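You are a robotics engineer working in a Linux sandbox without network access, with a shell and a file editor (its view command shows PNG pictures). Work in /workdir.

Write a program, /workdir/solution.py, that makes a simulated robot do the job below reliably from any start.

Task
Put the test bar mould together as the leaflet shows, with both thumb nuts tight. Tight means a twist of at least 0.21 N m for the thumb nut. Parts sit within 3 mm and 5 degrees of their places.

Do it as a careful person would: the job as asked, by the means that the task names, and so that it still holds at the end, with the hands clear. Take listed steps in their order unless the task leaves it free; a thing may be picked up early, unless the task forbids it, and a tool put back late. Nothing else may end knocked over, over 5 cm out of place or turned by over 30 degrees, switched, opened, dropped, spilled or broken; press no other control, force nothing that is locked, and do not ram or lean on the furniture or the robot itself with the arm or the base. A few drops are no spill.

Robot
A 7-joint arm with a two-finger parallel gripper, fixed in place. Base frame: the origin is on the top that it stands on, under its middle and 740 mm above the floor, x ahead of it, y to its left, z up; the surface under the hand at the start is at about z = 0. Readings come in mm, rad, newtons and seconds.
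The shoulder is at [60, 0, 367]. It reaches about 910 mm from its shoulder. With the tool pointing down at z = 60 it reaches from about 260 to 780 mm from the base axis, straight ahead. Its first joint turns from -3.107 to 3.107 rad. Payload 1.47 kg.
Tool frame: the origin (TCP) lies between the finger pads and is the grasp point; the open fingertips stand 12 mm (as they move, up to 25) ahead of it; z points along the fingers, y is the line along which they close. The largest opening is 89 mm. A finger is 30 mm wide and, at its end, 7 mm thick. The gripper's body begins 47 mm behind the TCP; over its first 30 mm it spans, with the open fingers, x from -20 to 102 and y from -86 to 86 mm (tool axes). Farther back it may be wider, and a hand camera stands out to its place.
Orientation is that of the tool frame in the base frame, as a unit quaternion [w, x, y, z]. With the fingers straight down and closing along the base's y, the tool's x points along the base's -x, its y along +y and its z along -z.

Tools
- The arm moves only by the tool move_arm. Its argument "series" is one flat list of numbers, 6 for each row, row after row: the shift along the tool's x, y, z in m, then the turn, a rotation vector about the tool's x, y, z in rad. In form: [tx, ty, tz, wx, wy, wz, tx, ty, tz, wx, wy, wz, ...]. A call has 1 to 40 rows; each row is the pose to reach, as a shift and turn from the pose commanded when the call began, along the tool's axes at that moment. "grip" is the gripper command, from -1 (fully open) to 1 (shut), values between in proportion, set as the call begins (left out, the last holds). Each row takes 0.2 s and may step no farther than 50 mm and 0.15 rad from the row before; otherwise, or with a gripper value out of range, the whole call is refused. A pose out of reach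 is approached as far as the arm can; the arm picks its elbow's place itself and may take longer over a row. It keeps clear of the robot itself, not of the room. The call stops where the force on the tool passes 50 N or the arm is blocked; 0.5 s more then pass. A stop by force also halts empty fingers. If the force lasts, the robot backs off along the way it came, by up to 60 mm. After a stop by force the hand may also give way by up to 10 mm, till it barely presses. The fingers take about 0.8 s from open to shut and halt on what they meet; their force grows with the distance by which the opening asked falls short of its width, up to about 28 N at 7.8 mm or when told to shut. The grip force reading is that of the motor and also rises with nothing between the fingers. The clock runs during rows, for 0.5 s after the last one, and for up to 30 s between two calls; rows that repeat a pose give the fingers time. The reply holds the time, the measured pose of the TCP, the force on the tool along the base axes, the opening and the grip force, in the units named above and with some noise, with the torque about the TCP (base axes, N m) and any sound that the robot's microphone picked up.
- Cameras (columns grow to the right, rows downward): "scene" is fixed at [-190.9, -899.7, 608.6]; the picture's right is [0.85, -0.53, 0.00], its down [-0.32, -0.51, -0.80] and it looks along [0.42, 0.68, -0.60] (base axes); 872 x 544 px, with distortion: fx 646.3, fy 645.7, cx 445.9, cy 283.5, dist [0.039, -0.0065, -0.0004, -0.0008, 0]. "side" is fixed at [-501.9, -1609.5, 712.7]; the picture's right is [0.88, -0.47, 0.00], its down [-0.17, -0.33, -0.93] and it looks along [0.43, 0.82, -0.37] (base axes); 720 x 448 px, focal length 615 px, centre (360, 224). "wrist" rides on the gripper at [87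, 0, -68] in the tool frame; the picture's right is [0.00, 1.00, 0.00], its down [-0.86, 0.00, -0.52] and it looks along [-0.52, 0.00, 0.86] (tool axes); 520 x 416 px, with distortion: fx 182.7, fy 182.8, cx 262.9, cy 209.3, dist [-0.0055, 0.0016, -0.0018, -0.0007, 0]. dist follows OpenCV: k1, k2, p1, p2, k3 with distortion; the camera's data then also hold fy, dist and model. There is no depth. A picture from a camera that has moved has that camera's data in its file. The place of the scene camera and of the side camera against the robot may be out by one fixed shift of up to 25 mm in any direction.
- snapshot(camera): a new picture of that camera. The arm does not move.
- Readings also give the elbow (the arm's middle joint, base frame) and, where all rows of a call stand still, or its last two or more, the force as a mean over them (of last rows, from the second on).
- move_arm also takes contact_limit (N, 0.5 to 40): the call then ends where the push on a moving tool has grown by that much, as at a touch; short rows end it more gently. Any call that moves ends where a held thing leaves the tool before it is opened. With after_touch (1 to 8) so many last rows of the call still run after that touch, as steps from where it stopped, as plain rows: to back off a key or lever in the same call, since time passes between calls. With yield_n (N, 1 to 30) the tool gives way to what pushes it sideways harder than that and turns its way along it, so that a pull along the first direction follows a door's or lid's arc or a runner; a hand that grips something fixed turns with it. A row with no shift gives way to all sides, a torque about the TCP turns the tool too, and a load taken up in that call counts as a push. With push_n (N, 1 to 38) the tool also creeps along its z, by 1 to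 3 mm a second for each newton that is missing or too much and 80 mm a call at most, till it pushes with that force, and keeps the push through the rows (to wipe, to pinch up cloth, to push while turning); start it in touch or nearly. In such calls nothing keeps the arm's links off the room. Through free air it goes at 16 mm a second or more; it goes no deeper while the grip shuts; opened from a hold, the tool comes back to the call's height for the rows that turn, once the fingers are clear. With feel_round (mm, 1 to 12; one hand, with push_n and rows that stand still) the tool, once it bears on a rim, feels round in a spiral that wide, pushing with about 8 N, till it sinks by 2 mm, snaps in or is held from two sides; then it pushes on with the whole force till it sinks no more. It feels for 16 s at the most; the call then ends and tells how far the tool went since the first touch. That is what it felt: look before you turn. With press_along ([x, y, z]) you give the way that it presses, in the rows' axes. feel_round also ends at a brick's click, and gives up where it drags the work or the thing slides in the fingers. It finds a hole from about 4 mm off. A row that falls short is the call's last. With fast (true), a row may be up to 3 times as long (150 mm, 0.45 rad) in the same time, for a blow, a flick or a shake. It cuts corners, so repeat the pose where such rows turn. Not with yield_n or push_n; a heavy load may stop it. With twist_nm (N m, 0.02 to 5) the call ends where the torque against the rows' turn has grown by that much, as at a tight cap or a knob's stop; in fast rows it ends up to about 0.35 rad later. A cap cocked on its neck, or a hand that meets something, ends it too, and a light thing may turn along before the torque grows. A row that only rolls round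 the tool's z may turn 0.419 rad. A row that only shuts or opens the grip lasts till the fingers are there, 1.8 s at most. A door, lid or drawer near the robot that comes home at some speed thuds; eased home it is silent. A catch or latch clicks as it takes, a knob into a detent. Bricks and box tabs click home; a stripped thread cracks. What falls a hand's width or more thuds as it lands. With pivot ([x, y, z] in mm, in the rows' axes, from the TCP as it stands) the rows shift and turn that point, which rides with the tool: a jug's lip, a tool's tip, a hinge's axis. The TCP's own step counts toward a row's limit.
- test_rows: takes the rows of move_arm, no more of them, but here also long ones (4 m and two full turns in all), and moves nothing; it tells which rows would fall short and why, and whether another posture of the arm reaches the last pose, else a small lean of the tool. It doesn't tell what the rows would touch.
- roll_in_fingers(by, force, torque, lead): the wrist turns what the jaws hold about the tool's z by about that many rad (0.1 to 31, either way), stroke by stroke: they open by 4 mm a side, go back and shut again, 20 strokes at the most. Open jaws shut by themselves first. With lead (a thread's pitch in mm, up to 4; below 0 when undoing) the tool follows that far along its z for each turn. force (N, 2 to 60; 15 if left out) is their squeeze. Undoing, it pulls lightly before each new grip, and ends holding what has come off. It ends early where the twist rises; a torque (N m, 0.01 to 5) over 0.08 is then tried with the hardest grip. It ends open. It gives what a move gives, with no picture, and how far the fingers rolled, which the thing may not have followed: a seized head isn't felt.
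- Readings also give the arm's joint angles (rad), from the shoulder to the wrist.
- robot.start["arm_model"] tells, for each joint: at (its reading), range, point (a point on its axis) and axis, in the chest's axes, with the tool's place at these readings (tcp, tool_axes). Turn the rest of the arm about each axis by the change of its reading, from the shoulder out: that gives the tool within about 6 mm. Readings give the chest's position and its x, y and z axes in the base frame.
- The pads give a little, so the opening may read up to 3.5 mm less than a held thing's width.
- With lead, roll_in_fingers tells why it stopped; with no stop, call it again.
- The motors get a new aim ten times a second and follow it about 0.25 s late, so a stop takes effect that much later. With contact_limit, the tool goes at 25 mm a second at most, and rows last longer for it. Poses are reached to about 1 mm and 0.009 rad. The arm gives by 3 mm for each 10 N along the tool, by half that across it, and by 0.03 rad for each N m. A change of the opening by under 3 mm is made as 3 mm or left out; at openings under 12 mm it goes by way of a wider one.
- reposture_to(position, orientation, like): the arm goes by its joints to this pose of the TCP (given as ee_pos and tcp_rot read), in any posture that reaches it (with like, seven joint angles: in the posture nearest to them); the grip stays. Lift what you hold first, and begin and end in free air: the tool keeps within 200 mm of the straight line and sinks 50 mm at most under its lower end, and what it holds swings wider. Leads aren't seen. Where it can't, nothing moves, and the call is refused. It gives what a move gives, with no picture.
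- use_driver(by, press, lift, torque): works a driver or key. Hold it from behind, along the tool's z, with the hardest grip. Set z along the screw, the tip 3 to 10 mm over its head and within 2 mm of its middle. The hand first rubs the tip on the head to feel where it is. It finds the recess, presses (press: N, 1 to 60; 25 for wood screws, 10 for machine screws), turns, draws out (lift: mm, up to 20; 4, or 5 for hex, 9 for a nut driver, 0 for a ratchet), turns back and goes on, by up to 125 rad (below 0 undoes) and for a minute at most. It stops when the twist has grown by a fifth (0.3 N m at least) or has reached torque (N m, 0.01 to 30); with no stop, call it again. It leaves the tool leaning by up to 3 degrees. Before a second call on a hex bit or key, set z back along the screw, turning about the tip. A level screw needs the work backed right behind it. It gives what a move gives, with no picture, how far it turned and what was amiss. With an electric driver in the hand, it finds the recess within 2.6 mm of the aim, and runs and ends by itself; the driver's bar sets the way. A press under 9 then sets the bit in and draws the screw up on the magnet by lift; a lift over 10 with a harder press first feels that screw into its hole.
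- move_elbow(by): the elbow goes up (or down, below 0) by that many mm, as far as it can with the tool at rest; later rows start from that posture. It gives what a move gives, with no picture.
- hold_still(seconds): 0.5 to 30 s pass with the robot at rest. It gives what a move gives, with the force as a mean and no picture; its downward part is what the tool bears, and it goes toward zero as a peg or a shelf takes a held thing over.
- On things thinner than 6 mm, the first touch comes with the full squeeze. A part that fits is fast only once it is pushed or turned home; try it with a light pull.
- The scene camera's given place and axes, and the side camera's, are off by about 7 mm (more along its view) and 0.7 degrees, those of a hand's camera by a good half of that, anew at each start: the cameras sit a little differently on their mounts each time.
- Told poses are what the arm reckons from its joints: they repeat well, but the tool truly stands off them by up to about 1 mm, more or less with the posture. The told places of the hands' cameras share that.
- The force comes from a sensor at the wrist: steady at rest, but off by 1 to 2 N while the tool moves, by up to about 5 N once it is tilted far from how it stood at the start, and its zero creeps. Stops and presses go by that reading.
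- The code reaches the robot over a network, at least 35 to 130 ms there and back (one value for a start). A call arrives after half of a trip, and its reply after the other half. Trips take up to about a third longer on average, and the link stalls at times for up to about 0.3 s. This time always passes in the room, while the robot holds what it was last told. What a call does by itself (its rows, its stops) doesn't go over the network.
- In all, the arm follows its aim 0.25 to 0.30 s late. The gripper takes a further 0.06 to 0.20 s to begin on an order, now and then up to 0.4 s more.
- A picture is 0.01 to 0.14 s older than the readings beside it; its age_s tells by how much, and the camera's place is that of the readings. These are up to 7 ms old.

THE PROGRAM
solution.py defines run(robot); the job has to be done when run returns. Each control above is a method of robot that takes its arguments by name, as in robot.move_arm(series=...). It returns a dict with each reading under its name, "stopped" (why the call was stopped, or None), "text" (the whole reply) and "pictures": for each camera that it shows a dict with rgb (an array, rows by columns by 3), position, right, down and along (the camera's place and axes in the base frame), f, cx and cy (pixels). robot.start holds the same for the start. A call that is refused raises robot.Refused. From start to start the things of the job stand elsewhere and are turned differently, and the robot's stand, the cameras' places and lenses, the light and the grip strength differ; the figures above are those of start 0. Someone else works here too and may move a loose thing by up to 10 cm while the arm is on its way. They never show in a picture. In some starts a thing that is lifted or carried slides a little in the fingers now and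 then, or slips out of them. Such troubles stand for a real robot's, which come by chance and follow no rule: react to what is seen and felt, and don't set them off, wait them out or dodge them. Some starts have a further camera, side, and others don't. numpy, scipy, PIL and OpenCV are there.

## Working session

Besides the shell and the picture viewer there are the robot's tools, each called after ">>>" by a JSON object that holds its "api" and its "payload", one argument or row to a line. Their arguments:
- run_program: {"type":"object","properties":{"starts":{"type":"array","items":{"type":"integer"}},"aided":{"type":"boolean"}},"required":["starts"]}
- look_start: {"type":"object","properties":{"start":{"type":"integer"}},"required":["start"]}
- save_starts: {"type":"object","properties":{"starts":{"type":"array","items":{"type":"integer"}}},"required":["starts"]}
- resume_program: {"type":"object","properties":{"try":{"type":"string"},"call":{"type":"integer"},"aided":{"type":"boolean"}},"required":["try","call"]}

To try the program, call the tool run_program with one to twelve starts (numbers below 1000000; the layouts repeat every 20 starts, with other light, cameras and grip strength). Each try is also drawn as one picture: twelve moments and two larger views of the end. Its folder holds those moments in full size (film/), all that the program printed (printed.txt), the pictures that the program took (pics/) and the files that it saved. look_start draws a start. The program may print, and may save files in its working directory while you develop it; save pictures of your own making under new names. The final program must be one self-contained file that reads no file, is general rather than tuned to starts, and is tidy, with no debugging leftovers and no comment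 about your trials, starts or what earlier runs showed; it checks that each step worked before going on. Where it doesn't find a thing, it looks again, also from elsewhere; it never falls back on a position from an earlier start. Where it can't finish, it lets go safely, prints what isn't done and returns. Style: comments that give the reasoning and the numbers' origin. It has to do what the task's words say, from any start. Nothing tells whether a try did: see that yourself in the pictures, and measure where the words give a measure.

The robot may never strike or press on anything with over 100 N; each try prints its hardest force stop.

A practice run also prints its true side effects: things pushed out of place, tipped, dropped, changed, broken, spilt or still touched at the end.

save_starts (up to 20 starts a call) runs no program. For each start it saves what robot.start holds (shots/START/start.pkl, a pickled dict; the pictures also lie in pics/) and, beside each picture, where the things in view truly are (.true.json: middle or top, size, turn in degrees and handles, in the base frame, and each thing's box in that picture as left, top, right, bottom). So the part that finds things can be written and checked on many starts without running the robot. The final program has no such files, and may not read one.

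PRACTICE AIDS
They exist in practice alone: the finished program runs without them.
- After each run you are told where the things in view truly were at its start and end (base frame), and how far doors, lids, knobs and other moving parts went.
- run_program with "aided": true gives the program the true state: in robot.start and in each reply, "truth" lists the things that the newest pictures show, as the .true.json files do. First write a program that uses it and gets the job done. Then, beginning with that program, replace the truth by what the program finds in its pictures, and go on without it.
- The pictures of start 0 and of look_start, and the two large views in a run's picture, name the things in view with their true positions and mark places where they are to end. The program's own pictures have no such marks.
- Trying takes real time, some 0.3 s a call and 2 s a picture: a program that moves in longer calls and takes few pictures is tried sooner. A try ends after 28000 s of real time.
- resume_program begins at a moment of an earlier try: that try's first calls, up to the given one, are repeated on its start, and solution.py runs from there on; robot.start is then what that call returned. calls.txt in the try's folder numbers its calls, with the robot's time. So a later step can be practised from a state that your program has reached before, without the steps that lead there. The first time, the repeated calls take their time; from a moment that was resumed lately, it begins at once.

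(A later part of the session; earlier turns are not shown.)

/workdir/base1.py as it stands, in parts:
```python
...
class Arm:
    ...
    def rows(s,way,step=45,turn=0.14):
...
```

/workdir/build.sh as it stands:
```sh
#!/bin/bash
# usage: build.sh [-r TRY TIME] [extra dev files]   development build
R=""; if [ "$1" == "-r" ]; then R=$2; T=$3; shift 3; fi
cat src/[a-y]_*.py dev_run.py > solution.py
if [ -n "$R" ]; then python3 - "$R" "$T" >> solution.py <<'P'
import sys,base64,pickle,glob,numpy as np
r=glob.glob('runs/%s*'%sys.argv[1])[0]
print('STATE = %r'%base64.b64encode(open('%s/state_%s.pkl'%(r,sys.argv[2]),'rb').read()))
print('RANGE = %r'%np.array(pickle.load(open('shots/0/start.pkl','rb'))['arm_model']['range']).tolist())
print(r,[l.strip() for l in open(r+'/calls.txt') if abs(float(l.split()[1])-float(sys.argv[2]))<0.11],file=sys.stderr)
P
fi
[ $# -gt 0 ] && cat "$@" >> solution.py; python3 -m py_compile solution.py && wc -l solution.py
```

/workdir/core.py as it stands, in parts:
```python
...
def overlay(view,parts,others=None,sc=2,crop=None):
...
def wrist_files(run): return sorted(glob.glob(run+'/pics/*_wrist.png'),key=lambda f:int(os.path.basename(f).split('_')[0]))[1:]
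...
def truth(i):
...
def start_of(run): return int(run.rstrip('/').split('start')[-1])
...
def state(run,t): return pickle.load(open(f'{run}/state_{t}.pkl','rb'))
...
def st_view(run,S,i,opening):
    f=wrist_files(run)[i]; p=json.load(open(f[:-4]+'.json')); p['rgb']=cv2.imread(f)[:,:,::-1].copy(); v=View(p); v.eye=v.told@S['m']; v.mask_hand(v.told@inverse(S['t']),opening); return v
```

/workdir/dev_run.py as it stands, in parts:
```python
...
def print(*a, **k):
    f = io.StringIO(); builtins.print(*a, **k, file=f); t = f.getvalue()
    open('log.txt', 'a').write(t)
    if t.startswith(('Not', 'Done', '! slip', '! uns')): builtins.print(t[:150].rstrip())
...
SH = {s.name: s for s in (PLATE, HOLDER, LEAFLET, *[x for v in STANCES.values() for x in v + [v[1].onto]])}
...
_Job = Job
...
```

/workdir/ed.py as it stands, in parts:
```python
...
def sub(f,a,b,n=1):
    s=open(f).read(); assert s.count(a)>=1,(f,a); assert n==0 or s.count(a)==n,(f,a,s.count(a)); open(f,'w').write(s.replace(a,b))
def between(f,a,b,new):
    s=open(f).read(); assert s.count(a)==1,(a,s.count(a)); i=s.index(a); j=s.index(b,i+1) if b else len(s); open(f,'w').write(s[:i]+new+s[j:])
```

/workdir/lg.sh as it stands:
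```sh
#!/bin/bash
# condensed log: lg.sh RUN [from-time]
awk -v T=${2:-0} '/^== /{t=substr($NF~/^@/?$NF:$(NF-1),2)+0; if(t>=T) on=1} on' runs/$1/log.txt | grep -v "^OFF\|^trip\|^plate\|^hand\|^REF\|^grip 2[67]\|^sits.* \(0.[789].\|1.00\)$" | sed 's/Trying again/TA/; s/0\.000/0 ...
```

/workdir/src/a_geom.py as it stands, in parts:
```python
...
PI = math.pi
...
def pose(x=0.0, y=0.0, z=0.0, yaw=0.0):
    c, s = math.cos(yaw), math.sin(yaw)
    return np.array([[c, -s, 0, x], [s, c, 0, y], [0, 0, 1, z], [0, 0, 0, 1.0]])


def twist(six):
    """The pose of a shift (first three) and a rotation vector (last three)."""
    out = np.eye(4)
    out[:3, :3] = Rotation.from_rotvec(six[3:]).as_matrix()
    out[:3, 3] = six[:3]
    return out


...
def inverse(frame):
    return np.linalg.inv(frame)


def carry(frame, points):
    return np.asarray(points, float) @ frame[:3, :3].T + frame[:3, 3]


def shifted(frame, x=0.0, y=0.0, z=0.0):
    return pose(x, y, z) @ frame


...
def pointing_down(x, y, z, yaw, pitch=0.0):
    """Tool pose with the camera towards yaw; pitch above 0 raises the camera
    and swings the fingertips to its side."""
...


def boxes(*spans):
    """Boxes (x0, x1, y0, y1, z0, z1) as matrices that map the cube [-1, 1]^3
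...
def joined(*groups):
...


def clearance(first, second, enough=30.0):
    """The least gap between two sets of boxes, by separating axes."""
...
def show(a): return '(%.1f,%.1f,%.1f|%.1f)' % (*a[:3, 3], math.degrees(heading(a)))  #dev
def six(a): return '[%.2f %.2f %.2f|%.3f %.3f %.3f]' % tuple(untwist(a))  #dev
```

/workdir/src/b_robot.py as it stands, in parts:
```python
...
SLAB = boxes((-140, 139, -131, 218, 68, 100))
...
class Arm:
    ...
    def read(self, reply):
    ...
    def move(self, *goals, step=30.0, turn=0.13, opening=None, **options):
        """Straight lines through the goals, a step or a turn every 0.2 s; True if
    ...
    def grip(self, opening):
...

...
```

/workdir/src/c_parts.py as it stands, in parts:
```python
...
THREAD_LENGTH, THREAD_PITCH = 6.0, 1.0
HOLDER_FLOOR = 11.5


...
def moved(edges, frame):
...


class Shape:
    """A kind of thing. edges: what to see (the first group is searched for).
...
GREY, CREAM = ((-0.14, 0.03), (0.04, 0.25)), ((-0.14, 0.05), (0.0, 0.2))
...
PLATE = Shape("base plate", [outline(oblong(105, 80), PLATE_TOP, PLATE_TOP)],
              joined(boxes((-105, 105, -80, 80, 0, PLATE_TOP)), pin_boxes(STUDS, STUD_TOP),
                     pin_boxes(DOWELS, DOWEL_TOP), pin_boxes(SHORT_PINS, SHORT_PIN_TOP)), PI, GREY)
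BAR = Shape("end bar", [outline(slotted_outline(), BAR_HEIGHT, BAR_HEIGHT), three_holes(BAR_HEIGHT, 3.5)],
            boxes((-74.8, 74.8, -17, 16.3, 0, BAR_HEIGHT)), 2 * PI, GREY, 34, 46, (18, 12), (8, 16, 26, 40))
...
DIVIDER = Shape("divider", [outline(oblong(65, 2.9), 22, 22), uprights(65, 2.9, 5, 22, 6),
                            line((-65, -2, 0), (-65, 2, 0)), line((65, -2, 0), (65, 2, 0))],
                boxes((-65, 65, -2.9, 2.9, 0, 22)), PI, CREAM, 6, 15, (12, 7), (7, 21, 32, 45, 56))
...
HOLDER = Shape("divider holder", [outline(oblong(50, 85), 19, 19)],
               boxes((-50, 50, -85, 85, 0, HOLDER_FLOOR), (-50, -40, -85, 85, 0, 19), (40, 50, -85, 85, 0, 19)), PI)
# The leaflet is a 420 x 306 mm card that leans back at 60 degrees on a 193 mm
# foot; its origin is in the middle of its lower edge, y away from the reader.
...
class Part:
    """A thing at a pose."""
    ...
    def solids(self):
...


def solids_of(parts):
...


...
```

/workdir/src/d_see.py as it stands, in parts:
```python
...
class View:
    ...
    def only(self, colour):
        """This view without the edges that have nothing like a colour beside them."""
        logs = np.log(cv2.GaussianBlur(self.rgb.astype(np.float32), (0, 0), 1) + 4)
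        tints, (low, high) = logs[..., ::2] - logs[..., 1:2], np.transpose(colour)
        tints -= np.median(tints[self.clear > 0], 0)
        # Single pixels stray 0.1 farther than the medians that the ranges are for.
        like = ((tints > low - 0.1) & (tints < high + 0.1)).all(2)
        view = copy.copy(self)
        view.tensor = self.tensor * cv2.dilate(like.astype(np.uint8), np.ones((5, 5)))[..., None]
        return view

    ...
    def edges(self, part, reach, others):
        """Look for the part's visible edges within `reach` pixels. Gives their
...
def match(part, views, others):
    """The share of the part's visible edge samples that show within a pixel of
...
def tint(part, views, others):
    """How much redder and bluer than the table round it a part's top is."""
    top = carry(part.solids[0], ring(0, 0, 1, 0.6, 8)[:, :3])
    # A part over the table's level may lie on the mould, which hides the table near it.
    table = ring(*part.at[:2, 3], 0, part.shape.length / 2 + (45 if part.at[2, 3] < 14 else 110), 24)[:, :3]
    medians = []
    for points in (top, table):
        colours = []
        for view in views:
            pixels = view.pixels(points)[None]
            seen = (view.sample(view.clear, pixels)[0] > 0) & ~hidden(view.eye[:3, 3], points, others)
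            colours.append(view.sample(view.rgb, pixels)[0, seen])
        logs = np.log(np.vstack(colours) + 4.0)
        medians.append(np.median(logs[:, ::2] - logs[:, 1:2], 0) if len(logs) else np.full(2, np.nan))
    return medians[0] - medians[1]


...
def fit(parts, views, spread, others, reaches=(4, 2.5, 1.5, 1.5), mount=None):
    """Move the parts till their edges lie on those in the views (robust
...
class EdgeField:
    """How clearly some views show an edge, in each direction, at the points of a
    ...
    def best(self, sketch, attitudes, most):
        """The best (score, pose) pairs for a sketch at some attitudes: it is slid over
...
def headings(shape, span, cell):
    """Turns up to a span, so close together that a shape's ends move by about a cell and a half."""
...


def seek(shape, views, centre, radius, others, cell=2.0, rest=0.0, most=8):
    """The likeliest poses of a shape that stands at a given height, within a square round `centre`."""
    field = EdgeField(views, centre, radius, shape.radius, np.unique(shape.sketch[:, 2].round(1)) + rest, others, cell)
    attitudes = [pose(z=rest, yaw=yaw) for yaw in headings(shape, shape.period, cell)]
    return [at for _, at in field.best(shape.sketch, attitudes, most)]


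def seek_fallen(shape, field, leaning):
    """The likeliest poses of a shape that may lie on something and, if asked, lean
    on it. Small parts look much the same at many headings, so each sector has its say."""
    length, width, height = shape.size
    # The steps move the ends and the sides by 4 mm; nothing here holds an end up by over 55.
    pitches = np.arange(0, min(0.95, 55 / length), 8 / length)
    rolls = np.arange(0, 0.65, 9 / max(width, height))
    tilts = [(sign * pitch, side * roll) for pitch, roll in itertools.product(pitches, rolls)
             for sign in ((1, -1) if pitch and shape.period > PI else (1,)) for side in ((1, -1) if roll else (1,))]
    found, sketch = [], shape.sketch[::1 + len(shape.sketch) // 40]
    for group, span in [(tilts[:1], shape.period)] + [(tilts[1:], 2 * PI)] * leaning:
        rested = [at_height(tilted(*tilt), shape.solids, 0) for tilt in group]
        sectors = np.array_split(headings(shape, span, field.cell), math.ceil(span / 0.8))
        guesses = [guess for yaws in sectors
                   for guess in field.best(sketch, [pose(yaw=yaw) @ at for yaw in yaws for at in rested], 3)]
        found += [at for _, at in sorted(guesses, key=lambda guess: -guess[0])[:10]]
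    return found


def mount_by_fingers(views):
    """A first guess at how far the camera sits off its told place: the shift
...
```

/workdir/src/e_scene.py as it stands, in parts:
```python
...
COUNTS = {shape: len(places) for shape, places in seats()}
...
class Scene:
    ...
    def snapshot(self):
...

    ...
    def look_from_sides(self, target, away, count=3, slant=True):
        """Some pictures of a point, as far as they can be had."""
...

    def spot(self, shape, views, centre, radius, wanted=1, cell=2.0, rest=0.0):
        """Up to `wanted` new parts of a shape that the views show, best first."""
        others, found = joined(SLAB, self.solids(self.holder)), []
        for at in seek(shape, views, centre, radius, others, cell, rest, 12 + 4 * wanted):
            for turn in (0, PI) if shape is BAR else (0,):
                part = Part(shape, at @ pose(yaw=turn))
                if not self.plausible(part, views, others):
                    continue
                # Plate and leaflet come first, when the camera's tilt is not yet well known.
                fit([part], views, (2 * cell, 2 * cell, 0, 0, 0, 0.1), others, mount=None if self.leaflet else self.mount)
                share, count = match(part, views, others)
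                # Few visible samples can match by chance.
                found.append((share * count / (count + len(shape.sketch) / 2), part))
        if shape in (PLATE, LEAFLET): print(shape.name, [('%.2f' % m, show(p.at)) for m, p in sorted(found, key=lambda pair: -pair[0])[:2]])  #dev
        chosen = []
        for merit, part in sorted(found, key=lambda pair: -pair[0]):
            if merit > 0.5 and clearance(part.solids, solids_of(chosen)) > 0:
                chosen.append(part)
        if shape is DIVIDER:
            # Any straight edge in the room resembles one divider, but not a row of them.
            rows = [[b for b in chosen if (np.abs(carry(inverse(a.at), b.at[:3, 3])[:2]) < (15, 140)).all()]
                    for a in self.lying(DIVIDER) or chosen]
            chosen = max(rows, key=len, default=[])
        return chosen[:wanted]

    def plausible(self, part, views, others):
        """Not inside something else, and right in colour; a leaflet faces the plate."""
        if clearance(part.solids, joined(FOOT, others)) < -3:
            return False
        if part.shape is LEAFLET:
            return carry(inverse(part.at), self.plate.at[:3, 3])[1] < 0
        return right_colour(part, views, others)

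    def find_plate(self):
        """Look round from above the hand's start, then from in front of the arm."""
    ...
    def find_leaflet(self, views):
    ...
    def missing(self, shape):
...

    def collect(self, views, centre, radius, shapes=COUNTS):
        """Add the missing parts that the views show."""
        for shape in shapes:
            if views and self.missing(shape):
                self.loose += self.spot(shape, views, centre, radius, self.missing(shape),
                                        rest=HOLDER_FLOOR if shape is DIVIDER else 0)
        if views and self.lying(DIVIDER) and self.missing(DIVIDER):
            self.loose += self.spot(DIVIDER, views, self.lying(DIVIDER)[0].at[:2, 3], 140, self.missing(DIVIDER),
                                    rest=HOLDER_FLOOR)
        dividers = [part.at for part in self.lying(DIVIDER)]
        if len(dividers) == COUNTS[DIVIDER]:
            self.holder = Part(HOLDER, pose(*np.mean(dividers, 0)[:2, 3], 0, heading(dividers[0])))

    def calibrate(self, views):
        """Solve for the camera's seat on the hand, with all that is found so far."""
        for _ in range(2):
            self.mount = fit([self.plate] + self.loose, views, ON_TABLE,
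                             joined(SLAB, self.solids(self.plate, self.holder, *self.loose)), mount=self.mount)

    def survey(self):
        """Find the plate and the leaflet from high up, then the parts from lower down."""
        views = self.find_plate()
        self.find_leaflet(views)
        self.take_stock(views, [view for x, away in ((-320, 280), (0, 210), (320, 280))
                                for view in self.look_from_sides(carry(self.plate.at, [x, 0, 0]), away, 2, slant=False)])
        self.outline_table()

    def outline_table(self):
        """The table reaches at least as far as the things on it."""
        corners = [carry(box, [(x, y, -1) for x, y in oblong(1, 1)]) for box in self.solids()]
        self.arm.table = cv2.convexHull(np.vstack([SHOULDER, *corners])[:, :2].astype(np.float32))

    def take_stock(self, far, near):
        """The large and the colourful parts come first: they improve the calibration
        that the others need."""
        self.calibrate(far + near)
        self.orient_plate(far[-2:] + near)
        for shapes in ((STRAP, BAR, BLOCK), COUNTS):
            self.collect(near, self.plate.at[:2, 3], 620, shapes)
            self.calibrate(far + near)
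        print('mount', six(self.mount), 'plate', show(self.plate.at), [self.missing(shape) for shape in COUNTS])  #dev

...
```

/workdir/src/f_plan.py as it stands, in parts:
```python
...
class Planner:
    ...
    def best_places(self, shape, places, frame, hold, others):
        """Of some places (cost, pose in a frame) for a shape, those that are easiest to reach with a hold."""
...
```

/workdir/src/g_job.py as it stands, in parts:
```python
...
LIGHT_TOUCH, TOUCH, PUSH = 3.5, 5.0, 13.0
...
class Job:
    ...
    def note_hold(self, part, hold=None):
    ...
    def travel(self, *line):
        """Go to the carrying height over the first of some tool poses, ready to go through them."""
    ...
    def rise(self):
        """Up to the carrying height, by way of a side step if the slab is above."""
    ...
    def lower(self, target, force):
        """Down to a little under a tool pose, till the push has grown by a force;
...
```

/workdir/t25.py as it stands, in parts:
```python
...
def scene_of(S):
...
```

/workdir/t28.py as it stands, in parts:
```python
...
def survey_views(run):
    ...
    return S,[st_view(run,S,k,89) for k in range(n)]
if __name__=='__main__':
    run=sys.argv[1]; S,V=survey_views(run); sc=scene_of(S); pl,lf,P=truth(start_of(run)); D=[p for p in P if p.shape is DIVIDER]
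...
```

```bash
cd /workdir && for r in runs/02[3-9]_* runs/03[01]_*; do [ -f $r/log.txt ] && echo "$(basename $r) grips $(grep -c '^grip [136]' $r/log.txt): $(grep '^! dropped\|^! slip' $r/log.txt | cut -c1-70 | tr '\n' ';')"; done; ./lg.sh 032_start9 771 | grep -v "^confirm [01].[0789]\|^grip 6\|^grip 3" | head -30
```

```text
023_start17 grips 12: 
023_start5 grips 2: 
023_start7 grips 4: 
023_start8 grips 12: 
024_start8 grips 0: 
025_start14 grips 2: 
025_start4 grips 2: 
025_start5 grips 7: 
025_start7 grips 12: 
026_start5 grips 0: 
027_start1 grips 0: 
027_start14 grips 7: 
027_start4 grips 15: ! dropped divider [ 233. -166.   85.] 0.0;! dropped divider [ 335. -376.   85.] 0.0;! dropped clamp strap [ 259. -166.   85.] 0.0;
027_start7 grips 12: 
028_start0 grips 7: 
028_start1 grips 7: 
028_start10 grips 5: ! slip? reposture_to 418.7 [ 202. -581.  141.] [ 266. -329.  157.] 0.0;! dropped stop block [ 265. -331.  101.] 0.0;
028_start11 grips 13: ! slip? move_arm 188.9 [414.  10.  53.] [413.  10. 128.] 0.0 [];! dropped divider [413.  10.  85.] 0.0;
028_start13 grips 12: 
028_start14 grips 8: ! slip? reposture_to 526.9 [ 174. -460.  117.] [ 309. -149.  126.] 0.0;! dropped thumb nut [ 311. -154.   97.] 0.0;
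028_start17 grips 10: ! slip? reposture_to 441.8 [  81. -259.  148.] [-146. -262.  251.] 0.0;! slip? move_arm 443.3 [-146. -262.  251.] [-142. -263.  249.] 0.0 ['h;! dropped stop block [-139. -263.  209.] 0.0;
028_start2 grips 2: ! slip? reposture_to 119.2 [192. 295. 115.] [251.  62. 114.] 0.0 [];! dropped end bar [273.  69.  85.] 0.0;
028_start3 grips 12: 
028_start8 grips 12: ! slip? move_arm 434.7 [ 526. -348.   31.] [ 525. -348.   97.] 0.0 [];! dropped thumb nut [ 524. -346.   66.] 0.0;
030_start14 grips 0: ! slip? reposture_to 526.6 [ 173. -460.  117.] [ 307. -131.  128.] 0.0;! dropped thumb nut [ 306. -132.   95.] 0.0;
031_start1 grips 7: 
031_start10 grips 8: ! slip? move_arm 593.0 [273. 123.  28.] [273. 123.  88.] 0.0 [];! dropped clamp strap [272. 123.  61.];
031_start14 grips 7: 
031_start17 grips 12: 
031_start2 grips 7: 
031_start6 grips 12: 
== setback @771.2 
! dropped divider [ 228. -330.   85.]
recognise divider [ 228. -330.] 3 [('72', 'divider on i', '[286.13 -341.71 -0.59|0 -0 1.924]'), ('16', 'divider', '[213.43 -367.31 18.65|-0.556 0.649 -1.699]')]
plan 2.8 divider on its side (286.1,-341.7,0.0|110.2) [-18.33 0 -28.74|0 0.850 0] (197.1,111.1,65.0|-166.1) 0
grip 21.6 [0.1 0.5 0.4] [0.39 0.80 0.45|-0.001 -0 0.002]
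recognise divider [ 350. -350.] 3 [('103', 'divider on i', '[350.70 -389.82 -0.31|-0 0 1.574]'), ('55', 'divider', '[237.81 -372.04 15.04|0.211 -0.206 -1.770]')]
plan 2.7 divider on its side (350.7,-389.8,0.0|-89.8) [-11.25 0 -27.11|0 1.000 0] (197.1,111.1,65.0|-166.1) 0
grip 21.6 [ 0.1  0.4 -0.1] [1.63 -0.56 -3.48|-0.005 0.004 -0.001]
recognise divider [ 350. -350.] 3 [('27', 'divider on i', '[256.45 -259.44 42.70|-0.162 0.075 0.051]'), ('25', 'divider', '[256.46 -259.73 2.77|0 -0 -0.001]')]
plan 6.1 divider on its side (256.5,-259.4,42.7|-177.4) [-11.65 0 -28.11|0 1.000 0] (197.1,111.1,65.0|-166.1) 0
confirm 0.19 76 [0.64 -0.73 -0.00|0 0 0.024] 2
lost divider on its side (256.5,-259.4,42.7|-177.4) 0.19 76
TA: a part is no longer where it was
== setback @946.5 
recognise divider [ 256. -259.] 3 [('43', 'divider', '[192.86 -146.24 21.33|-0 0 1.576]'), ('38', 'divider on i', '[202.49 -144.39 43.69|0.419 -0.420 -1.525]')]
drag (192.9,-146.2,21.3|90.3) [-7.20 -6.47 48.83|-2.408 -0.924 -1.163] [ 0. 15.]
confirm 0.55 17 [-0.08 -2.50 0.00|0 -0 -0.001] 1
lost divider (192.9,-146.2,21.3|90.3) 0.55 17
TA: a part is no longer where it was
== setback @1003.9 
recognise divider [ 193. -146.] 3 [('67', 'divider', '[190.67 -148.10 20.15|-0 0 1.570]'), ('34', 'divider on i', '[208.85 -135.00 42.98|0 0 1.568]')]
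drag (190.7,-148.1,20.1|90.0) [-7.25 -6.41 48.83|-2.414 -0.914 -1.166] [ -0. -60.]
drawn (195.7,-213.6,66.1|131.4) [-0.4  6.4 11.5] None
recognise divider [ 189. -209.] 3 [('47', 'divider', '[197.60 -149.89 24.76|0.628 0.641 1.473]'), ('21', 'divider on i', '[198.87 -148.30 36.63|-0 -0 1.569]')]
TA: the fingers can't get at the divider
== setback @1097.5 
TA: the fingers can't get at the divider
== setback @1121.7 
TA: the fingers can't get at the divider
== setback @1147.2 
```

```bash
cd /workdir && cat ed.py && cat > dev_x.py <<'E'

def tr(job, tag):
    out = job.robot.snapshot(camera='scene'); job.robot.snapshot(camera='wrist')
    print('Not', tag, job.robot.time, job.arm.force, job.arm.torque, [(np.round(t['centre'], 1).tolist(), t['size'], t['yaw']) for t in out.get('truth', []) if 'strip' in t['name'] and t['centre'][1] > 200])
    print('full', [t for t in out.get('truth', []) if 'strip' in t['name'] and t['centre'][1] > 200], six(job.arm.tool))
def set_down(self, places):
    scene, part = self.scene, self.held
    tr(self, 'lifted'); h = self.hold
    for _, place in self.planner.best_places(part.shape, places, scene.plate.at, self.hold, scene.solids()):
        at = scene.plate.at @ place
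        self.travel(at @ self.hold); tr(self, 'over')
        self.arm.move(shifted(at @ self.hold, z=25), step=15)
        print('Not short', self.lower(shifted(at @ self.hold, z=-2), LIGHT_TOUCH)); tr(self, 'down')
        self.arm.grip(part.shape.opening); tr(self, 'open'); self.note_hold(None); self.robot.hold_still(seconds=1); tr(self, 'waited'); self.rise(); tr(self, 'risen')
        raise SystemExit
_Job.set_down = set_down
E
./build.sh -r 032_start16 958.0 dev_x.py
```

```text
A,B,C,D,E,F,G=['/workdir/src/'+n for n in ('a_geom.py','b_robot.py','c_parts.py','d_see.py','e_scene.py','f_plan.py','g_job.py')]
def sub(f,a,b,n=1):
    s=open(f).read(); assert s.count(a)>=1,(f,a); assert n==0 or s.count(a)==n,(f,a,s.count(a)); open(f,'w').write(s.replace(a,b))
def between(f,a,b,new):
    s=open(f).read(); assert s.count(a)==1,(a,s.count(a)); i=s.index(a); j=s.index(b,i+1) if b else len(s); open(f,'w').write(s[:i]+new+s[j:])
2105 solution.pyruns/032_start16 ['647 958.0 s move_arm', '648 958.1 s snapshot']
```

>>> {"api": "resume_program", "payload": {
  "try": "032_start16",
  "call": 648,
  "aided": true
}}

```text
start 16: the program ran to its end; ended at 1076 s after 93 calls; force stops 0; side effects: none; picture: runs/033_start16/film.png
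truly, at the start (base frame, mm): slotted end bar middle [186.0, 210.0, 11.0], turned -100.0 degrees; clamp strap middle [244.0, 368.0, 5.0], turned -84.0 degrees; slotted end bar middle [173.0, 302.0, 11.0], turned -87.0 degrees; clamp strap middle [125.0, 461.0, 5.0], turned -80.0 degrees; divider strip middle [208.0, -174.0, 23.0], turned -80.0 degrees; divider strip middle [239.0, -168.0, 23.0], turned -80.0 degrees; divider strip middle [271.0, -163.0, 23.0], turned -80.0 degrees; divider strip middle [302.0, -157.0, 23.0], turned -80.0 degrees; divider strip middle [334.0, -151.0, 23.0], turned -80.0 degrees; stop block middle [75.0, -310.0, 19.0], turned -69.0 degrees; stop block middle [302.0, -260.0, 19.0], turned -110.0 degrees; stop block middle [196.0, -326.0, 19.0], turned -114.0 degrees; thumb nut middle [139.0, -250.0, 9.0], turned -84.0 degrees; thumb nut middle [143.0, -376.0, 9.0], turned -71.0 degrees; leaflet middle [571.0, -70.0, 133.0], turned -98.0 degrees; mould base plate middle [240.0, 50.0, 33.0], turned -90.0 degrees
truly, at the end (base frame, mm): slotted end bar middle [253.0, 83.0, 29.0], turned 94.0 degrees; clamp strap middle [244.0, 368.0, 5.0], turned -84.0 degrees; slotted end bar middle [239.0, -27.0, 29.0], turned -90.0 degrees; clamp strap middle [125.0, 461.0, 5.0], turned -80.0 degrees; divider strip middle [246.0, 49.0, 46.0], turned 83.0 degrees; divider strip middle [364.0, -174.0, 14.0], turned 177.0 degrees; divider strip middle [213.0, 51.0, 47.0], turned 89.0 degrees; divider strip middle [469.0, 274.0, 3.0], turned 0.0 degrees; divider strip middle [188.0, 49.0, 47.0], turned 89.0 degrees; stop block middle [75.0, -310.0, 19.0], turned -69.0 degrees; stop block middle [302.0, -260.0, 19.0], turned -110.0 degrees; stop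 block middle [196.0, -326.0, 19.0], turned -114.0 degrees; thumb nut middle [139.0, -250.0, 9.0], turned -84.0 degrees; thumb nut middle [143.0, -376.0, 9.0], turned -71.0 degrees; mould base plate middle [240.0, 50.0, 33.0], turned -90.0 degrees; leaflet middle [571.0, -70.0, 133.0], turned -98.0 degrees
Not lifted 1052.5 [ 1.1 -0.2  0.1] [0.06 0.06 0.  ] []
Not over 1065.2 [ 0.7  0.  -0.1] [0.06 0.07 0.01] [([403.0, 275.0, 150.0], [130.0, 6.0, 22.0], 3.0)]
Not short 2.1644267499769114
Not down 1070.5 [ 0.5 -0.4  1.3] [0.04 0.07 0.  ] [([404.0, 275.0, 65.0], [130.0, 6.0, 22.0], 2.0)]
Not open 1071.8 [0.6 0.  0.4] [0.04 0.05 0.  ] [([427.0, 275.0, 61.0], [130.0, 6.0, 22.0], 0.0)]
Not waited 1073.5 [0.6 0.  0.4] [0.04 0.05 0.  ] [([427.0, 275.0, 61.0], [130.0, 6.0, 22.0], 0.0)]
Not risen 1075.4 [0.8 0.  0.2] [0.05 0.1  0.01] [([469.0, 274.0, 3.0], [130.0, 6.0, 22.0], 0.0)]
```

```bash
cd /workdir && grep "^full" runs/033_start16/log.txt | cut -c1-420; tail -12 runs/033_start16/log.txt | grep -v "^full\|^Not" ; grep "^plan\|^grip\|^confirm" runs/033_start16/log.txt | tail -4; python3 - <<'E'
import glob,cv2,numpy as np,os
k=lambda f:int(os.path.basename(f).split('_')[0])
W=sorted(glob.glob('runs/033_start16/pics/*_wrist.png'),key=k)[-7:]
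cv2.imwrite('v/a.png',np.vstack([np.hstack([cv2.imread(W[i]) for i in r]) for r in ((0,1,2),(3,4,6))]))
E
```

```text
full [] [310.00 -172.10 117.60|-0.108 -2.289 -0.050]
full [{'name': 'divider strip', 'centre': [403.0, 275.0, 150.0], 'size': [130.0, 6.0, 22.0], 'yaw': 3.0, 'tilt': 90, 'foot_top_z': [85.0, 215.0]}] [429.10 274.90 138.80|2.939 -0.006 -1.105]
full [{'name': 'divider strip', 'centre': [404.0, 275.0, 65.0], 'size': [130.0, 6.0, 22.0], 'yaw': 2.0, 'tilt': 90, 'foot_top_z': [0.0, 130.0]}] [429.40 274.80 54.10|2.941 -0.009 -1.106]
full [{'name': 'divider strip', 'centre': [427.0, 275.0, 61.0], 'size': [130.0, 6.0, 22.0], 'yaw': 0.0, 'tilt': 90, 'foot_top_z': [0.0, 123.0]}] [429.40 274.80 54.10|2.941 -0.009 -1.106]
full [{'name': 'divider strip', 'centre': [427.0, 275.0, 61.0], 'size': [130.0, 6.0, 22.0], 'yaw': 0.0, 'tilt': 90, 'foot_top_z': [0.0, 123.0]}] [429.40 274.80 54.10|2.941 -0.009 -1.106]
full [{'name': 'divider strip', 'centre': [469.0, 274.0, 3.0], 'size': [130.0, 6.0, 22.0], 'yaw': 0.0, 'tilt': 90, 'foot_top_z': [0.0, 6.0]}] [428.90 274.50 113.50|2.941 -0.009 -1.106]
trip 80 3 3 0.0
plan 4.9 divider on its side (321.4,-174.2,18.2|174.5) [11.67 0.00 -28.74|0.000 0.850 0.000] (-226.6,157.5,65.0|-80.8) 0
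confirm 1.00 64 [-0.59 -0.09 -0.00|-0.000 0.000 0.005] 2
confirm 1.00 53 [0.81 -0.03 -3.26|-0.000 0.000 -0.000] 2
grip 21.6 [ 0.6 -0.2  1. ] [2.26 -0.01 -2.79|-0.003 0.001 0.000]
```

View /workdir/v/a.png

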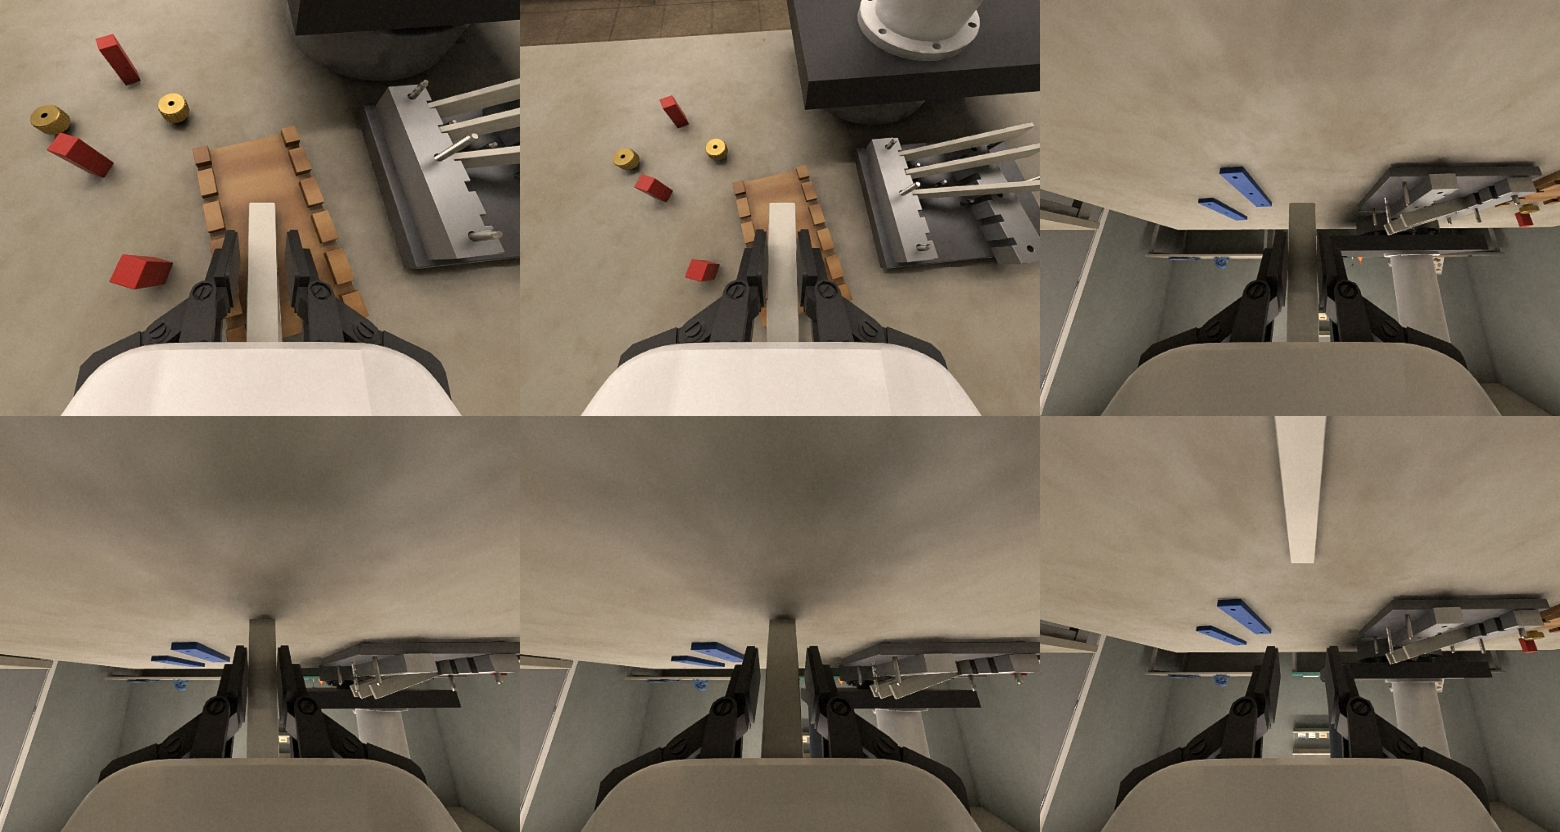

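```bash
cd /workdir && cat > t31.py <<'E'
from t25 import *
run='runs/033_start16'; S=state('runs/032_start16',958.0); F=wrist_files(run); n=len(F)
sh=SH['divider on its side']; hold=pointing_down(0,0,0,0)@twist([11.67,0,-28.74,0,.85,0]); rows=[]
for i,op in ((n-7,33),(n-6,22),(n-5,22),(n-4,22),(n-3,33)):
    v=st_view(run,S,i,op); p=Part(sh,v.tool@inverse(hold)); a0=p.at
    for _ in range(2): fit([p],[v],(4,2,4,.01,.1,.01),boxes())
    print(six(inverse(a0)@p.at),match(p,[v],boxes()),'axis',p.at[:3,0],carry(p.at,[0,0,3]),'nominal',a0[:3,0]); rows.append(overlay(v,[p],None,4,(225,190,300,350)))
cv2.imwrite('v/a.png',np.hstack(rows))
E
python3 t31.py
```

```text
[1.50 0.04 -5.51|0.000 0.014 0.003] (np.float32(1.0), 54) axis [-0.996  0.09  -0.014] [ 320.176 -173.987   15.929] nominal [-0.996  0.093  0.001]
[1.51 -0.08 -2.14|0.000 0.075 0.004] (np.float32(1.0), 19) axis [-0.993  0.089 -0.074] [ 319.303 -173.254   89.583] nominal [-0.996  0.093  0.001]
[1.30 -0.05 -2.10|0.000 0.067 0.003] (np.float32(0.94736844), 19) axis [-0.067  0.002 -0.998] [400.534 274.283 149.366] nominal [ 0.    -0.001 -1.   ]
[1.21 -0.07 -2.17|-0.000 0.061 0.003] (np.float32(0.9807842), 19) axis [-0.061  0.002 -0.998] [401.074 274.004  64.602] nominal [-0.    -0.001 -1.   ]
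[1.39 -0.12 19.94|-0.000 0.331 -0.001] (np.float32(0.9580933), 45) axis [-0.325 -0.001 -0.946] [423.125 273.877  63.623] nominal [-0.    -0.001 -1.   ]
```

View /workdir/v/a.png

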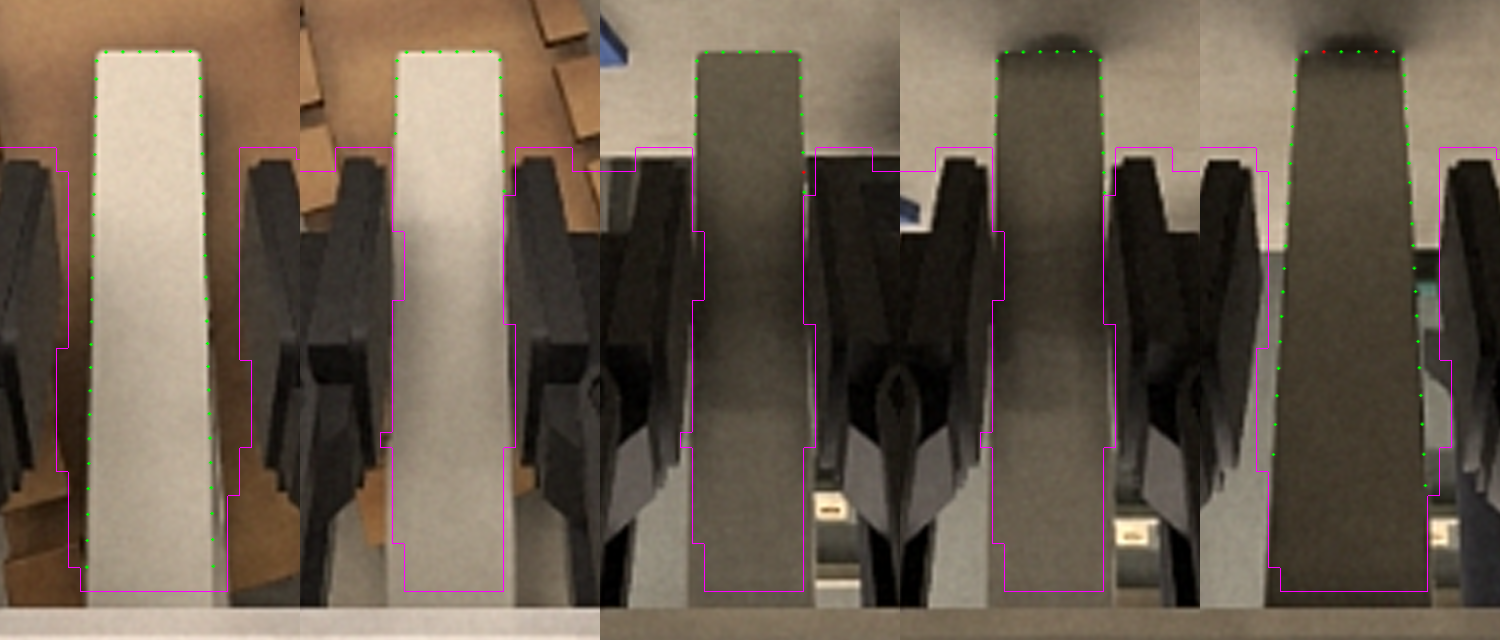

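```bash
cd /workdir && grep -n "unseated" -B9 runs/032_start9/log.txt | cut -c1-170 | head -30; grep -n "along 3.3" -B7 -A5 runs/032_start9/log.txt | cut -c1-200; grep -h "along" runs/031*/log.txt runs/032*/log.txt | sed 's/.*end \(-*1\) along/along/; s/\[[^|]*\] \[/[/' | awk '{print $2,$3,$5,$8,$9,$10}' | sort -n | tr '\n' ';'
```

```text
47-down 21.8 in short 0.4 [ 1.9 -0.1  2.5] [-1.00 -0.08 0.44|0.001 -0.002 -0.003] False
48-plate [1.28 -0.49 -0.01|-0.001 -0.008 0.003] 0.89 209
49-sits end bar [-0.77 -0.63 1.45|-0.001 -0.006 -0.004] 1.00
50-== inspect @238.4 
51-plate [0.37 -0.01 0.40|-0.004 0.003 0.002] 0.82 338
52-plate [0.47 -0.24 1.00|-0.004 -0.005 -0.000] 0.81 258
53-sits end bar [0.77 -0.39 -0.94|-0.001 -0.005 -0.000] 0.95
54-plate [1.24 0.50 -0.60|-0.001 -0.013 -0.000] 0.73 256
55-sits end bar [0.86 -0.45 2.40|-0.009 -0.005 -0.002] 0.86
56:! unseated end bar
149-grip 5.9 [0.2 0.3 0.2] [0.10 0.50 -0.02|-0.001 0.005 -0.001]
150-trip 160 5 4 0.1
151-OFF [ 0.33 -0.02 -0.2   2.72 -0.15  0.57 -0.42] like [-0.05 -0.04  0.03  2.75 -0.16  0.56 -0.47] got [ 0.25 -0.04 -0.28  2.76 -0.18  0.55 -0.46] [358. -16. 129.] [358. -16. 129.]
152-hand [-1.88 -1.02 -8.12|0.000 -0.010 -0.000] 0.85 41 plate [0.17 -0.01 0.19|-0.005 0.003 0.003] 0.91 261
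153-hand [-0.10 0.01 0.39|0.000 0.005 0.000] 0.93 42 plate [0.12 0.00 0.25|-0.006 0.005 0.003] 0.76 298
154-end 1 along -0.3 True level True in short 13.1 [-0.2  0.4 -0.2] [1.05 1.05 13.15|0.002 0.004 -0.002] True
155-hand [-0.13 0.03 1.19|-0.000 -0.022 -0.001] 0.90 41 plate [0.07 0.02 0.05|-0.006 0.006 0.003] 0.84 294
156:end 1 along 3.3 False level False in short 2.9 [0.2 0.7 0.8] [3.75 0.61 3.00|0.003 -0.017 -0.001] True
157-plate [0.15 -0.13 0.28|-0.006 0.008 0.001] 0.87 315
158-sits divider [0.77 0.70 1.23|-0.000 0.006 -0.010] 0.91
159-== divider @751.6 
160-plan 2.1 divider (199.0,-365.0,11.5|-100.9) [1.02 0.00 -41.64|0.000 -0.150 0.000] (0.0,26.0,18.0|0.0) 0
161-confirm 1.00 77 [-0.53 0.00 -0.00|0.000 -0.000 -0.001] 5
-2.9 True True 9.9 [-1.33 -0.47;-2.2 True False 13.6 [2.94 -0.12;-1.5 True False -1.2 [-3.08 0.33;-0.4 True False -1.2 [-1.73 0.45;-0.3 True True 13.1 [1.05 1.05;0.1 True False 1.4 [0.57 -0.43;0.2 True False -1.0 [-1.01 0.58;0.3 True False -1.3 [0.04 0.06;0.7 True False -1.0 [-0.67 -0.70;0.7 True False 7.8 [1.07 -0.56;0.8 True True 0.4 [0.29 -0.30;0.9 True False -0.8 [0.76 0.08;0.9 True False -1.1 [0.59 0.48;0.9 True False -1.5 [0.69 -0.48;0.9 True False 0.5 [0.58 0.68;1.0 True False -0.1 [-0.62 -0.21;1.0 True False -0.9 [0.70 -0.65;1.0 True False 0.6 [0.97 0.52;1.1 True False -0.4 [0.75 -0.09;1.2 True False 1.6 [0.98 -0.18;1.2 True True -1.0 [1.03 0.19;1.3 True False -0.0 [0.74 0.17;1.4 True False -0.6 [0.94 0.46;1.4 True False -0.9 [1.21 -0.19;1.4 True False -1.8 [-1.15 0.33;1.5 True False 0.2 [-1.24 0.04;1.5 True False 0.6 [-1.10 -0.01;1.7 False False -0.4 [1.30 -0.25;1.8 False False -0.0 [-1.32 -0.49;1.8 True False -0.1 [1.01 -0.03;1.8 True False 0.7 [-1.07 -0.15;2.1 False False -1.3 [1.73 -0.57;2.1 False False 0.1 [-1.79 0.47;2.1 True False -1.4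 [1.38 -0.12;2.1 True False 0.7 [1.79 0.27;2.2 False False 0.2 [-1.58 -0.18;2.2 True False 0.4 [1.30 -0.04;2.2 True False 7.5 [2.59 0.82;2.6 False False -0.6 [2.50 -0.37;2.6 False False 1.1 [2.53 0.33;2.6 False False 1.5 [2.37 0.31;2.6 False False 7.5 [1.96 0.39;2.9 False False -0.7 [-2.72 -0.25;3.0 False False 3.6 [-2.02 0.90;3.2 False True 11.2 [1.48 0.02;3.3 False False 2.9 [3.75 0.61;
```

```bash
cd /workdir && cp -r src bak/src_032 && cat > /tmp/e1.py <<'E'
exec(open('ed.py').read())
sub(C,'''HOLDER_FLOOR = 11.5
''','''HOLDER_FLOOR, HOLDER_PITCH = 11.5, 32.0
''')
sub(C,'''# The leaflet is a 420''','''# Any straight edge in the room resembles one divider, but not the row in the holder.
IN_HOLDER = [pose(0, k * HOLDER_PITCH, HOLDER_FLOOR) for k in (0, -1, 1, -2, 2)]
ROW = Shape("row of dividers", [np.vstack([moved(edges, at) for at in IN_HOLDER]) for edges in (DIVIDER.sketch, DIVIDER.edges[len(DIVIDER.sketch):])],
            joined(*[at @ DIVIDER.solids for at in IN_HOLDER]), PI, CREAM)
# Where else a thing may be when its outline fits roughly: a bar the other way round,
# the dividers with one edge taken for the other.
MISTAKES = {BAR: [pose(yaw=PI)], ROW: [pose(0, y) for y in (-6, -3, 3, 6)]}
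# The leaflet is a 420''')
between(D,'def seek(shape','def seek_fallen','''def seek(shape, views, centre, radius, others, cell=2.0, most=8):
    """The likeliest poses of a shape that stands on the table, within a square round `centre`."""
    field = EdgeField(views, centre, radius, shape.radius, np.unique(shape.sketch[:, 2].round(1)), others, cell)
    return [at for _, at in field.best(shape.sketch, [pose(yaw=yaw) for yaw in headings(shape, shape.period, cell)], most)]


''')
between(E,'    def spot(self','    def plausible','''    def spot(self, shape, views, centre, radius, wanted=1, cell=2.0):
        """Up to `wanted` new parts of a shape that the views show, best first."""
        others, found, chosen = joined(SLAB, self.solids()), [], []
        for at, mistake in itertools.product(seek(shape, views, centre, radius, others, cell, 12 + 4 * wanted),
                                             [pose(), *MISTAKES.get(shape, [])]):
            part = Part(shape, at @ mistake)
            if self.plausible(part, views, others):
                # Plate and leaflet come first, when the camera's tilt is not yet well known.
                fit([part], views, (2 * cell, 2 * cell, 0, 0, 0, 0.1), others, mount=None if self.leaflet else self.mount)
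                share, count = match(part, views, others)
                # Few visible samples can match by chance.
                found.append((share * count / (count + len(shape.sketch) / 2), part))
        found.sort(key=lambda pair: -pair[0])
        for merit, part in found:
            if merit > 0.5 and clearance(part.solids, solids_of(chosen)) > 0:
                chosen.append(part)
        print('spot', shape.name, wanted, ' '.join('%.2f' % m for m, p in found if p in chosen or clearance(p.solids, solids_of(chosen)) > 0)[:30])  #dev
        return chosen[:wanted]

''')
between(E,'    def collect(self','    def calibrate','''    def collect(self, views, shapes):
        """Add the missing parts that the views show."""
        for shape in filter(self.missing, shapes):
            if shape is not DIVIDER:
                self.loose += self.spot(shape, views, self.plate.at[:2, 3], 620, self.missing(shape))
                continue
            for row in self.spot(ROW, views, self.plate.at[:2, 3], 620):
                self.holder = Part(HOLDER, row.at)
                self.loose += [Part(DIVIDER, row.at @ at) for at in IN_HOLDER]

''')
between(E,'    def survey(self','    def outline_table','''    def survey(self):
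        """Find the plate and the leaflet from high up, then the parts from lower down,
        with more views for as long as one is missing."""
        far, near = self.find_plate(), []
        self.find_leaflet(far)
        for again in (False, True, True):
            if any(map(self.missing, COUNTS)):
                near += [view for x, away in ((-320, 280), (0, 210), (320, 280))
                         for view in self.look_from_sides(carry(self.plate.at, [x, 0, 0]), away, 2, slant=again)]
                self.take_stock(far, near)
        self.outline_table()

''')
sub(E,'self.collect(near, self.plate.at[:2, 3], 620, shapes)','self.collect(near, shapes)')
E
python3 /tmp/e1.py; cat > t32.py <<'E'
from t28 import *
def replay(run):
    S,V=survey_views(run); sc=scene_of(S); pl,lf,P=truth(start_of(run)); sc.loose=[]; sc.holder=None
    far,near=V[:-6],V[-6:]; sc.mount=np.eye(4)
    sc.mount=mount_by_fingers([(setattr(v,'eye',v.told),v)[1] for v in V[:3]])
    for v in V: v.eye=v.told@sc.mount
    sc.calibrate(far); sc.take_stock(far,near)
    err=[(p.shape.name[:3],min([np.linalg.norm((p.at-q.at)[:2,3]) for q in P if q.shape is p.shape],default=-1)) for p in sc.loose]
    L={}
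    for p in sc.loose+[sc.plate]:
        if p.shape in (DIVIDER,BAR,PLATE): L.setdefault(p.shape.name,[]).append(tint(p,near,joined(SLAB,sc.solids(p,sc.holder))))
    return '%s miss %s err %s %s'%(run,[sc.missing(s) for s in COUNTS],[(n,round(e)) for n,e in err if e>3.2],{k[:3]:(np.nanmin(v,0).round(2).tolist(),np.nanmax(v,0).round(2).tolist()) for k,v in L.items() if k=='divider'})
if __name__=='__main__':
    import io,contextlib
    for run in sys.argv[1:]:
        f=io.StringIO()
        with contextlib.redirect_stdout(f): r=replay(run)
        print(r,'|'.join(l[5:9]+l[l.index(' 0.')-2:][:23] for l in f.getvalue().split('\n') if l.startswith('spot') and ' 0.' in l))
E
python3 - <<'E'
exec(open('/workdir/ed.py').read())
sub(D,'''    """How much redder and bluer than the table round it a part's top is."""''','''    """How much redder, bluer and lighter than the table round it a part's top is."""''')
sub(D,'''np.median(logs[:, ::2] - logs[:, 1:2], 0) if len(logs) else np.full(2, np.nan))''','''np.median(np.c_[logs[:, ::2] - logs[:, 1:2], logs[:, 1]], 0) if len(logs) else np.full(3, np.nan))''')
sub(D,'np.transpose(colour)','np.transpose(colour[:2])')
E
export OMP_NUM_THREADS=1; (python3 t32.py 032_start12 032_start15 032_start9 032_start16 031_start1 031_start2 031_start6 031_start10 031_start14 > o1.txt 2>&1 & python3 t32.py 031_start17 028_start0 028_start3 028_start8 028_start11 028_start13 027_start4 027_start7 025_start5 > o2.txt 2>&1; wait); cat o1.txt o2.txt
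```

```text
032_start12 miss [0, 0, 0, 0, 0] err [] {'div': ([-0.04, 0.06, 0.32], [-0.03, 0.07, 0.45])} clam 2 0.86 0.79|end  2 0.82 0.79|stop 3 0.88 0.86 0.76|row  1 0.91 0.52 0.46|thum 2 0.79 0.63
032_start15 miss [0, 0, 0, 0, 0] err [] {'div': ([-0.04, 0.05, 0.21], [-0.03, 0.06, 0.38])} clam 2 0.93 0.89|end  2 0.88 0.86 0.53|stop 3 0.89 0.77 0.66|row  1 0.85 0.65 0.36|thum 2 0.84 0.81
032_start9 miss [0, 0, 0, 0, 0] err [] {'div': ([-0.05, 0.06, 0.38], [-0.04, 0.07, 0.54])} clam 2 0.92 0.91|end  2 0.88 0.87|stop 3 0.85 0.72 0.70|row  1 0.91 0.57|thum 2 0.84 0.78
032_start16 miss [0, 0, 0, 0, 0] err [('thu', 3)] {'div': ([-0.03, 0.06, 0.44], [-0.03, 0.06, 0.67])} clam 2 0.89 0.88|end  2 0.72 0.68|stop 3 0.87 0.81 0.80|row  1 0.95 0.31 0.30|thum 2 0.84 0.84
031_start1 miss [0, 0, 0, 0, 0] err [] {'div': ([-0.04, 0.06, 0.44], [-0.03, 0.07, 0.63])} clam 2 0.76 0.76|end  2 0.76 0.72|stop 3 0.90 0.88 0.77|row  1 0.91 0.48 0.41|thum 2 0.82 0.75
031_start2 miss [0, 0, 0, 0, 0] err [] {'div': ([-0.04, 0.04, 0.46], [-0.02, 0.07, 0.76])} clam 2 0.89 0.81|end  2 0.69 0.55|stop 3 0.87 0.76 0.72 0.26|row  1 0.92 0.57 0.29 0.19 |thum 2 0.85 0.76
031_start6 miss [0, 0, 0, 0, 0] err [] {'div': ([-0.05, 0.06, 0.33], [-0.05, 0.08, 0.47])} clam 2 0.86 0.81|end  2 0.85 0.83|stop 3 0.86 0.80 0.77|row  1 0.93 0.63 0.22 0.21|thum 2 0.80 0.78
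031_start10 miss [0, 0, 0, 0, 0] err [] {'div': ([-0.04, 0.06, 0.41], [-0.04, 0.08, 0.49])} clam 2 0.76 0.69|end  2 0.78 0.69|stop 3 0.82 0.80 0.71|row  1 0.94 0.61 0.36|thum 2 0.81 0.77
031_start14 miss [0, 0, 0, 0, 0] err [] {'div': ([-0.04, 0.05, 0.35], [-0.03, 0.06, 0.5])} clam 2 0.90 0.86|end  2 0.88 0.82|stop 3 0.75 0.72 0.69|row  1 0.91 0.24 0.24 0.24 |thum 2 0.83 0.79
031_start17 miss [0, 0, 0, 0, 0] err [] {'div': ([-0.04, 0.07, 0.48], [-0.03, 0.08, 0.79])} clam 2 0.85 0.82|end  2 0.81 0.79|stop 3 0.88 0.84 0.82|row  1 0.93 0.35 0.34 0.33|thum 2 0.80 0.79
028_start0 miss [0, 0, 0, 0, 0] err [] {'div': ([-0.04, 0.06, 0.42], [-0.04, 0.07, 0.59])} clam 2 0.75 0.61|end  2 0.63 0.63|stop 3 0.70 0.65 0.63|row  1 0.89 0.51 0.48 0.40|thum 2 0.75 0.69
028_start3 miss [0, 0, 0, 0, 0] err [] {'div': ([-0.03, 0.06, 0.37], [-0.03, 0.06, 0.4])} clam 2 0.75 0.72|end  2 0.71 0.71|stop 3 0.81 0.73 0.65|row  1 0.92 0.56 0.27 0.24|thum 2 0.83 0.72
028_start8 miss [0, 0, 0, 0, 0] err [] {'div': ([-0.03, 0.06, 0.33], [-0.02, 0.07, 0.53])} clam 2 0.89 0.80|end  2 0.78 0.78|stop 3 0.84 0.81 0.79|row  1 0.92 0.61 0.54|thum 2 0.83 0.82
028_start11 miss [0, 0, 0, 0, 0] err [] {'div': ([-0.03, 0.06, 0.42], [-0.03, 0.06, 0.46])} clam 2 0.92 0.91|end  2 0.87 0.86 0.38 0.38|stop 3 0.88 0.87 0.87|row  1 0.95 0.61 0.58 0.57|thum 2 0.87 0.83
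028_start13 miss [0, 0, 0, 0, 0] err [] {'div': ([-0.04, 0.06, 0.36], [-0.04, 0.07, 0.5])} clam 2 0.69 0.69|end  2 0.70 0.66|stop 3 0.87 0.81 0.80|row  1 0.92 0.32 0.30 0.27 |thum 2 0.85 0.84
027_start4 miss [0, 0, 0, 0, 0] err [] {'div': ([-0.04, 0.06, 0.32], [-0.04, 0.07, 0.45])} clam 2 0.71 0.71|end  2 0.75 0.69|stop 3 0.83 0.75 0.73|row  1 0.89 0.56|thum 2 0.86 0.80
027_start7 miss [0, 0, 0, 0, 0] err [] {'div': ([-0.04, 0.07, 0.39], [-0.04, 0.08, 0.47])} clam 2 0.85 0.79|end  2 0.75 0.70 0.50|stop 3 0.88 0.84 0.80 0.32|row  1 0.86 0.28 0.26 0.23 |thum 2 0.87 0.84
025_start5 miss [0, 0, 0, 0, 0] err [] {'div': ([-0.06, 0.07, 0.39], [-0.03, 0.08, 0.48])} clam 2 0.93 0.81|end  2 0.77 0.73|stop 3 0.88 0.87 0.86|row  1 0.94|thum 2 0.84 0.81
```

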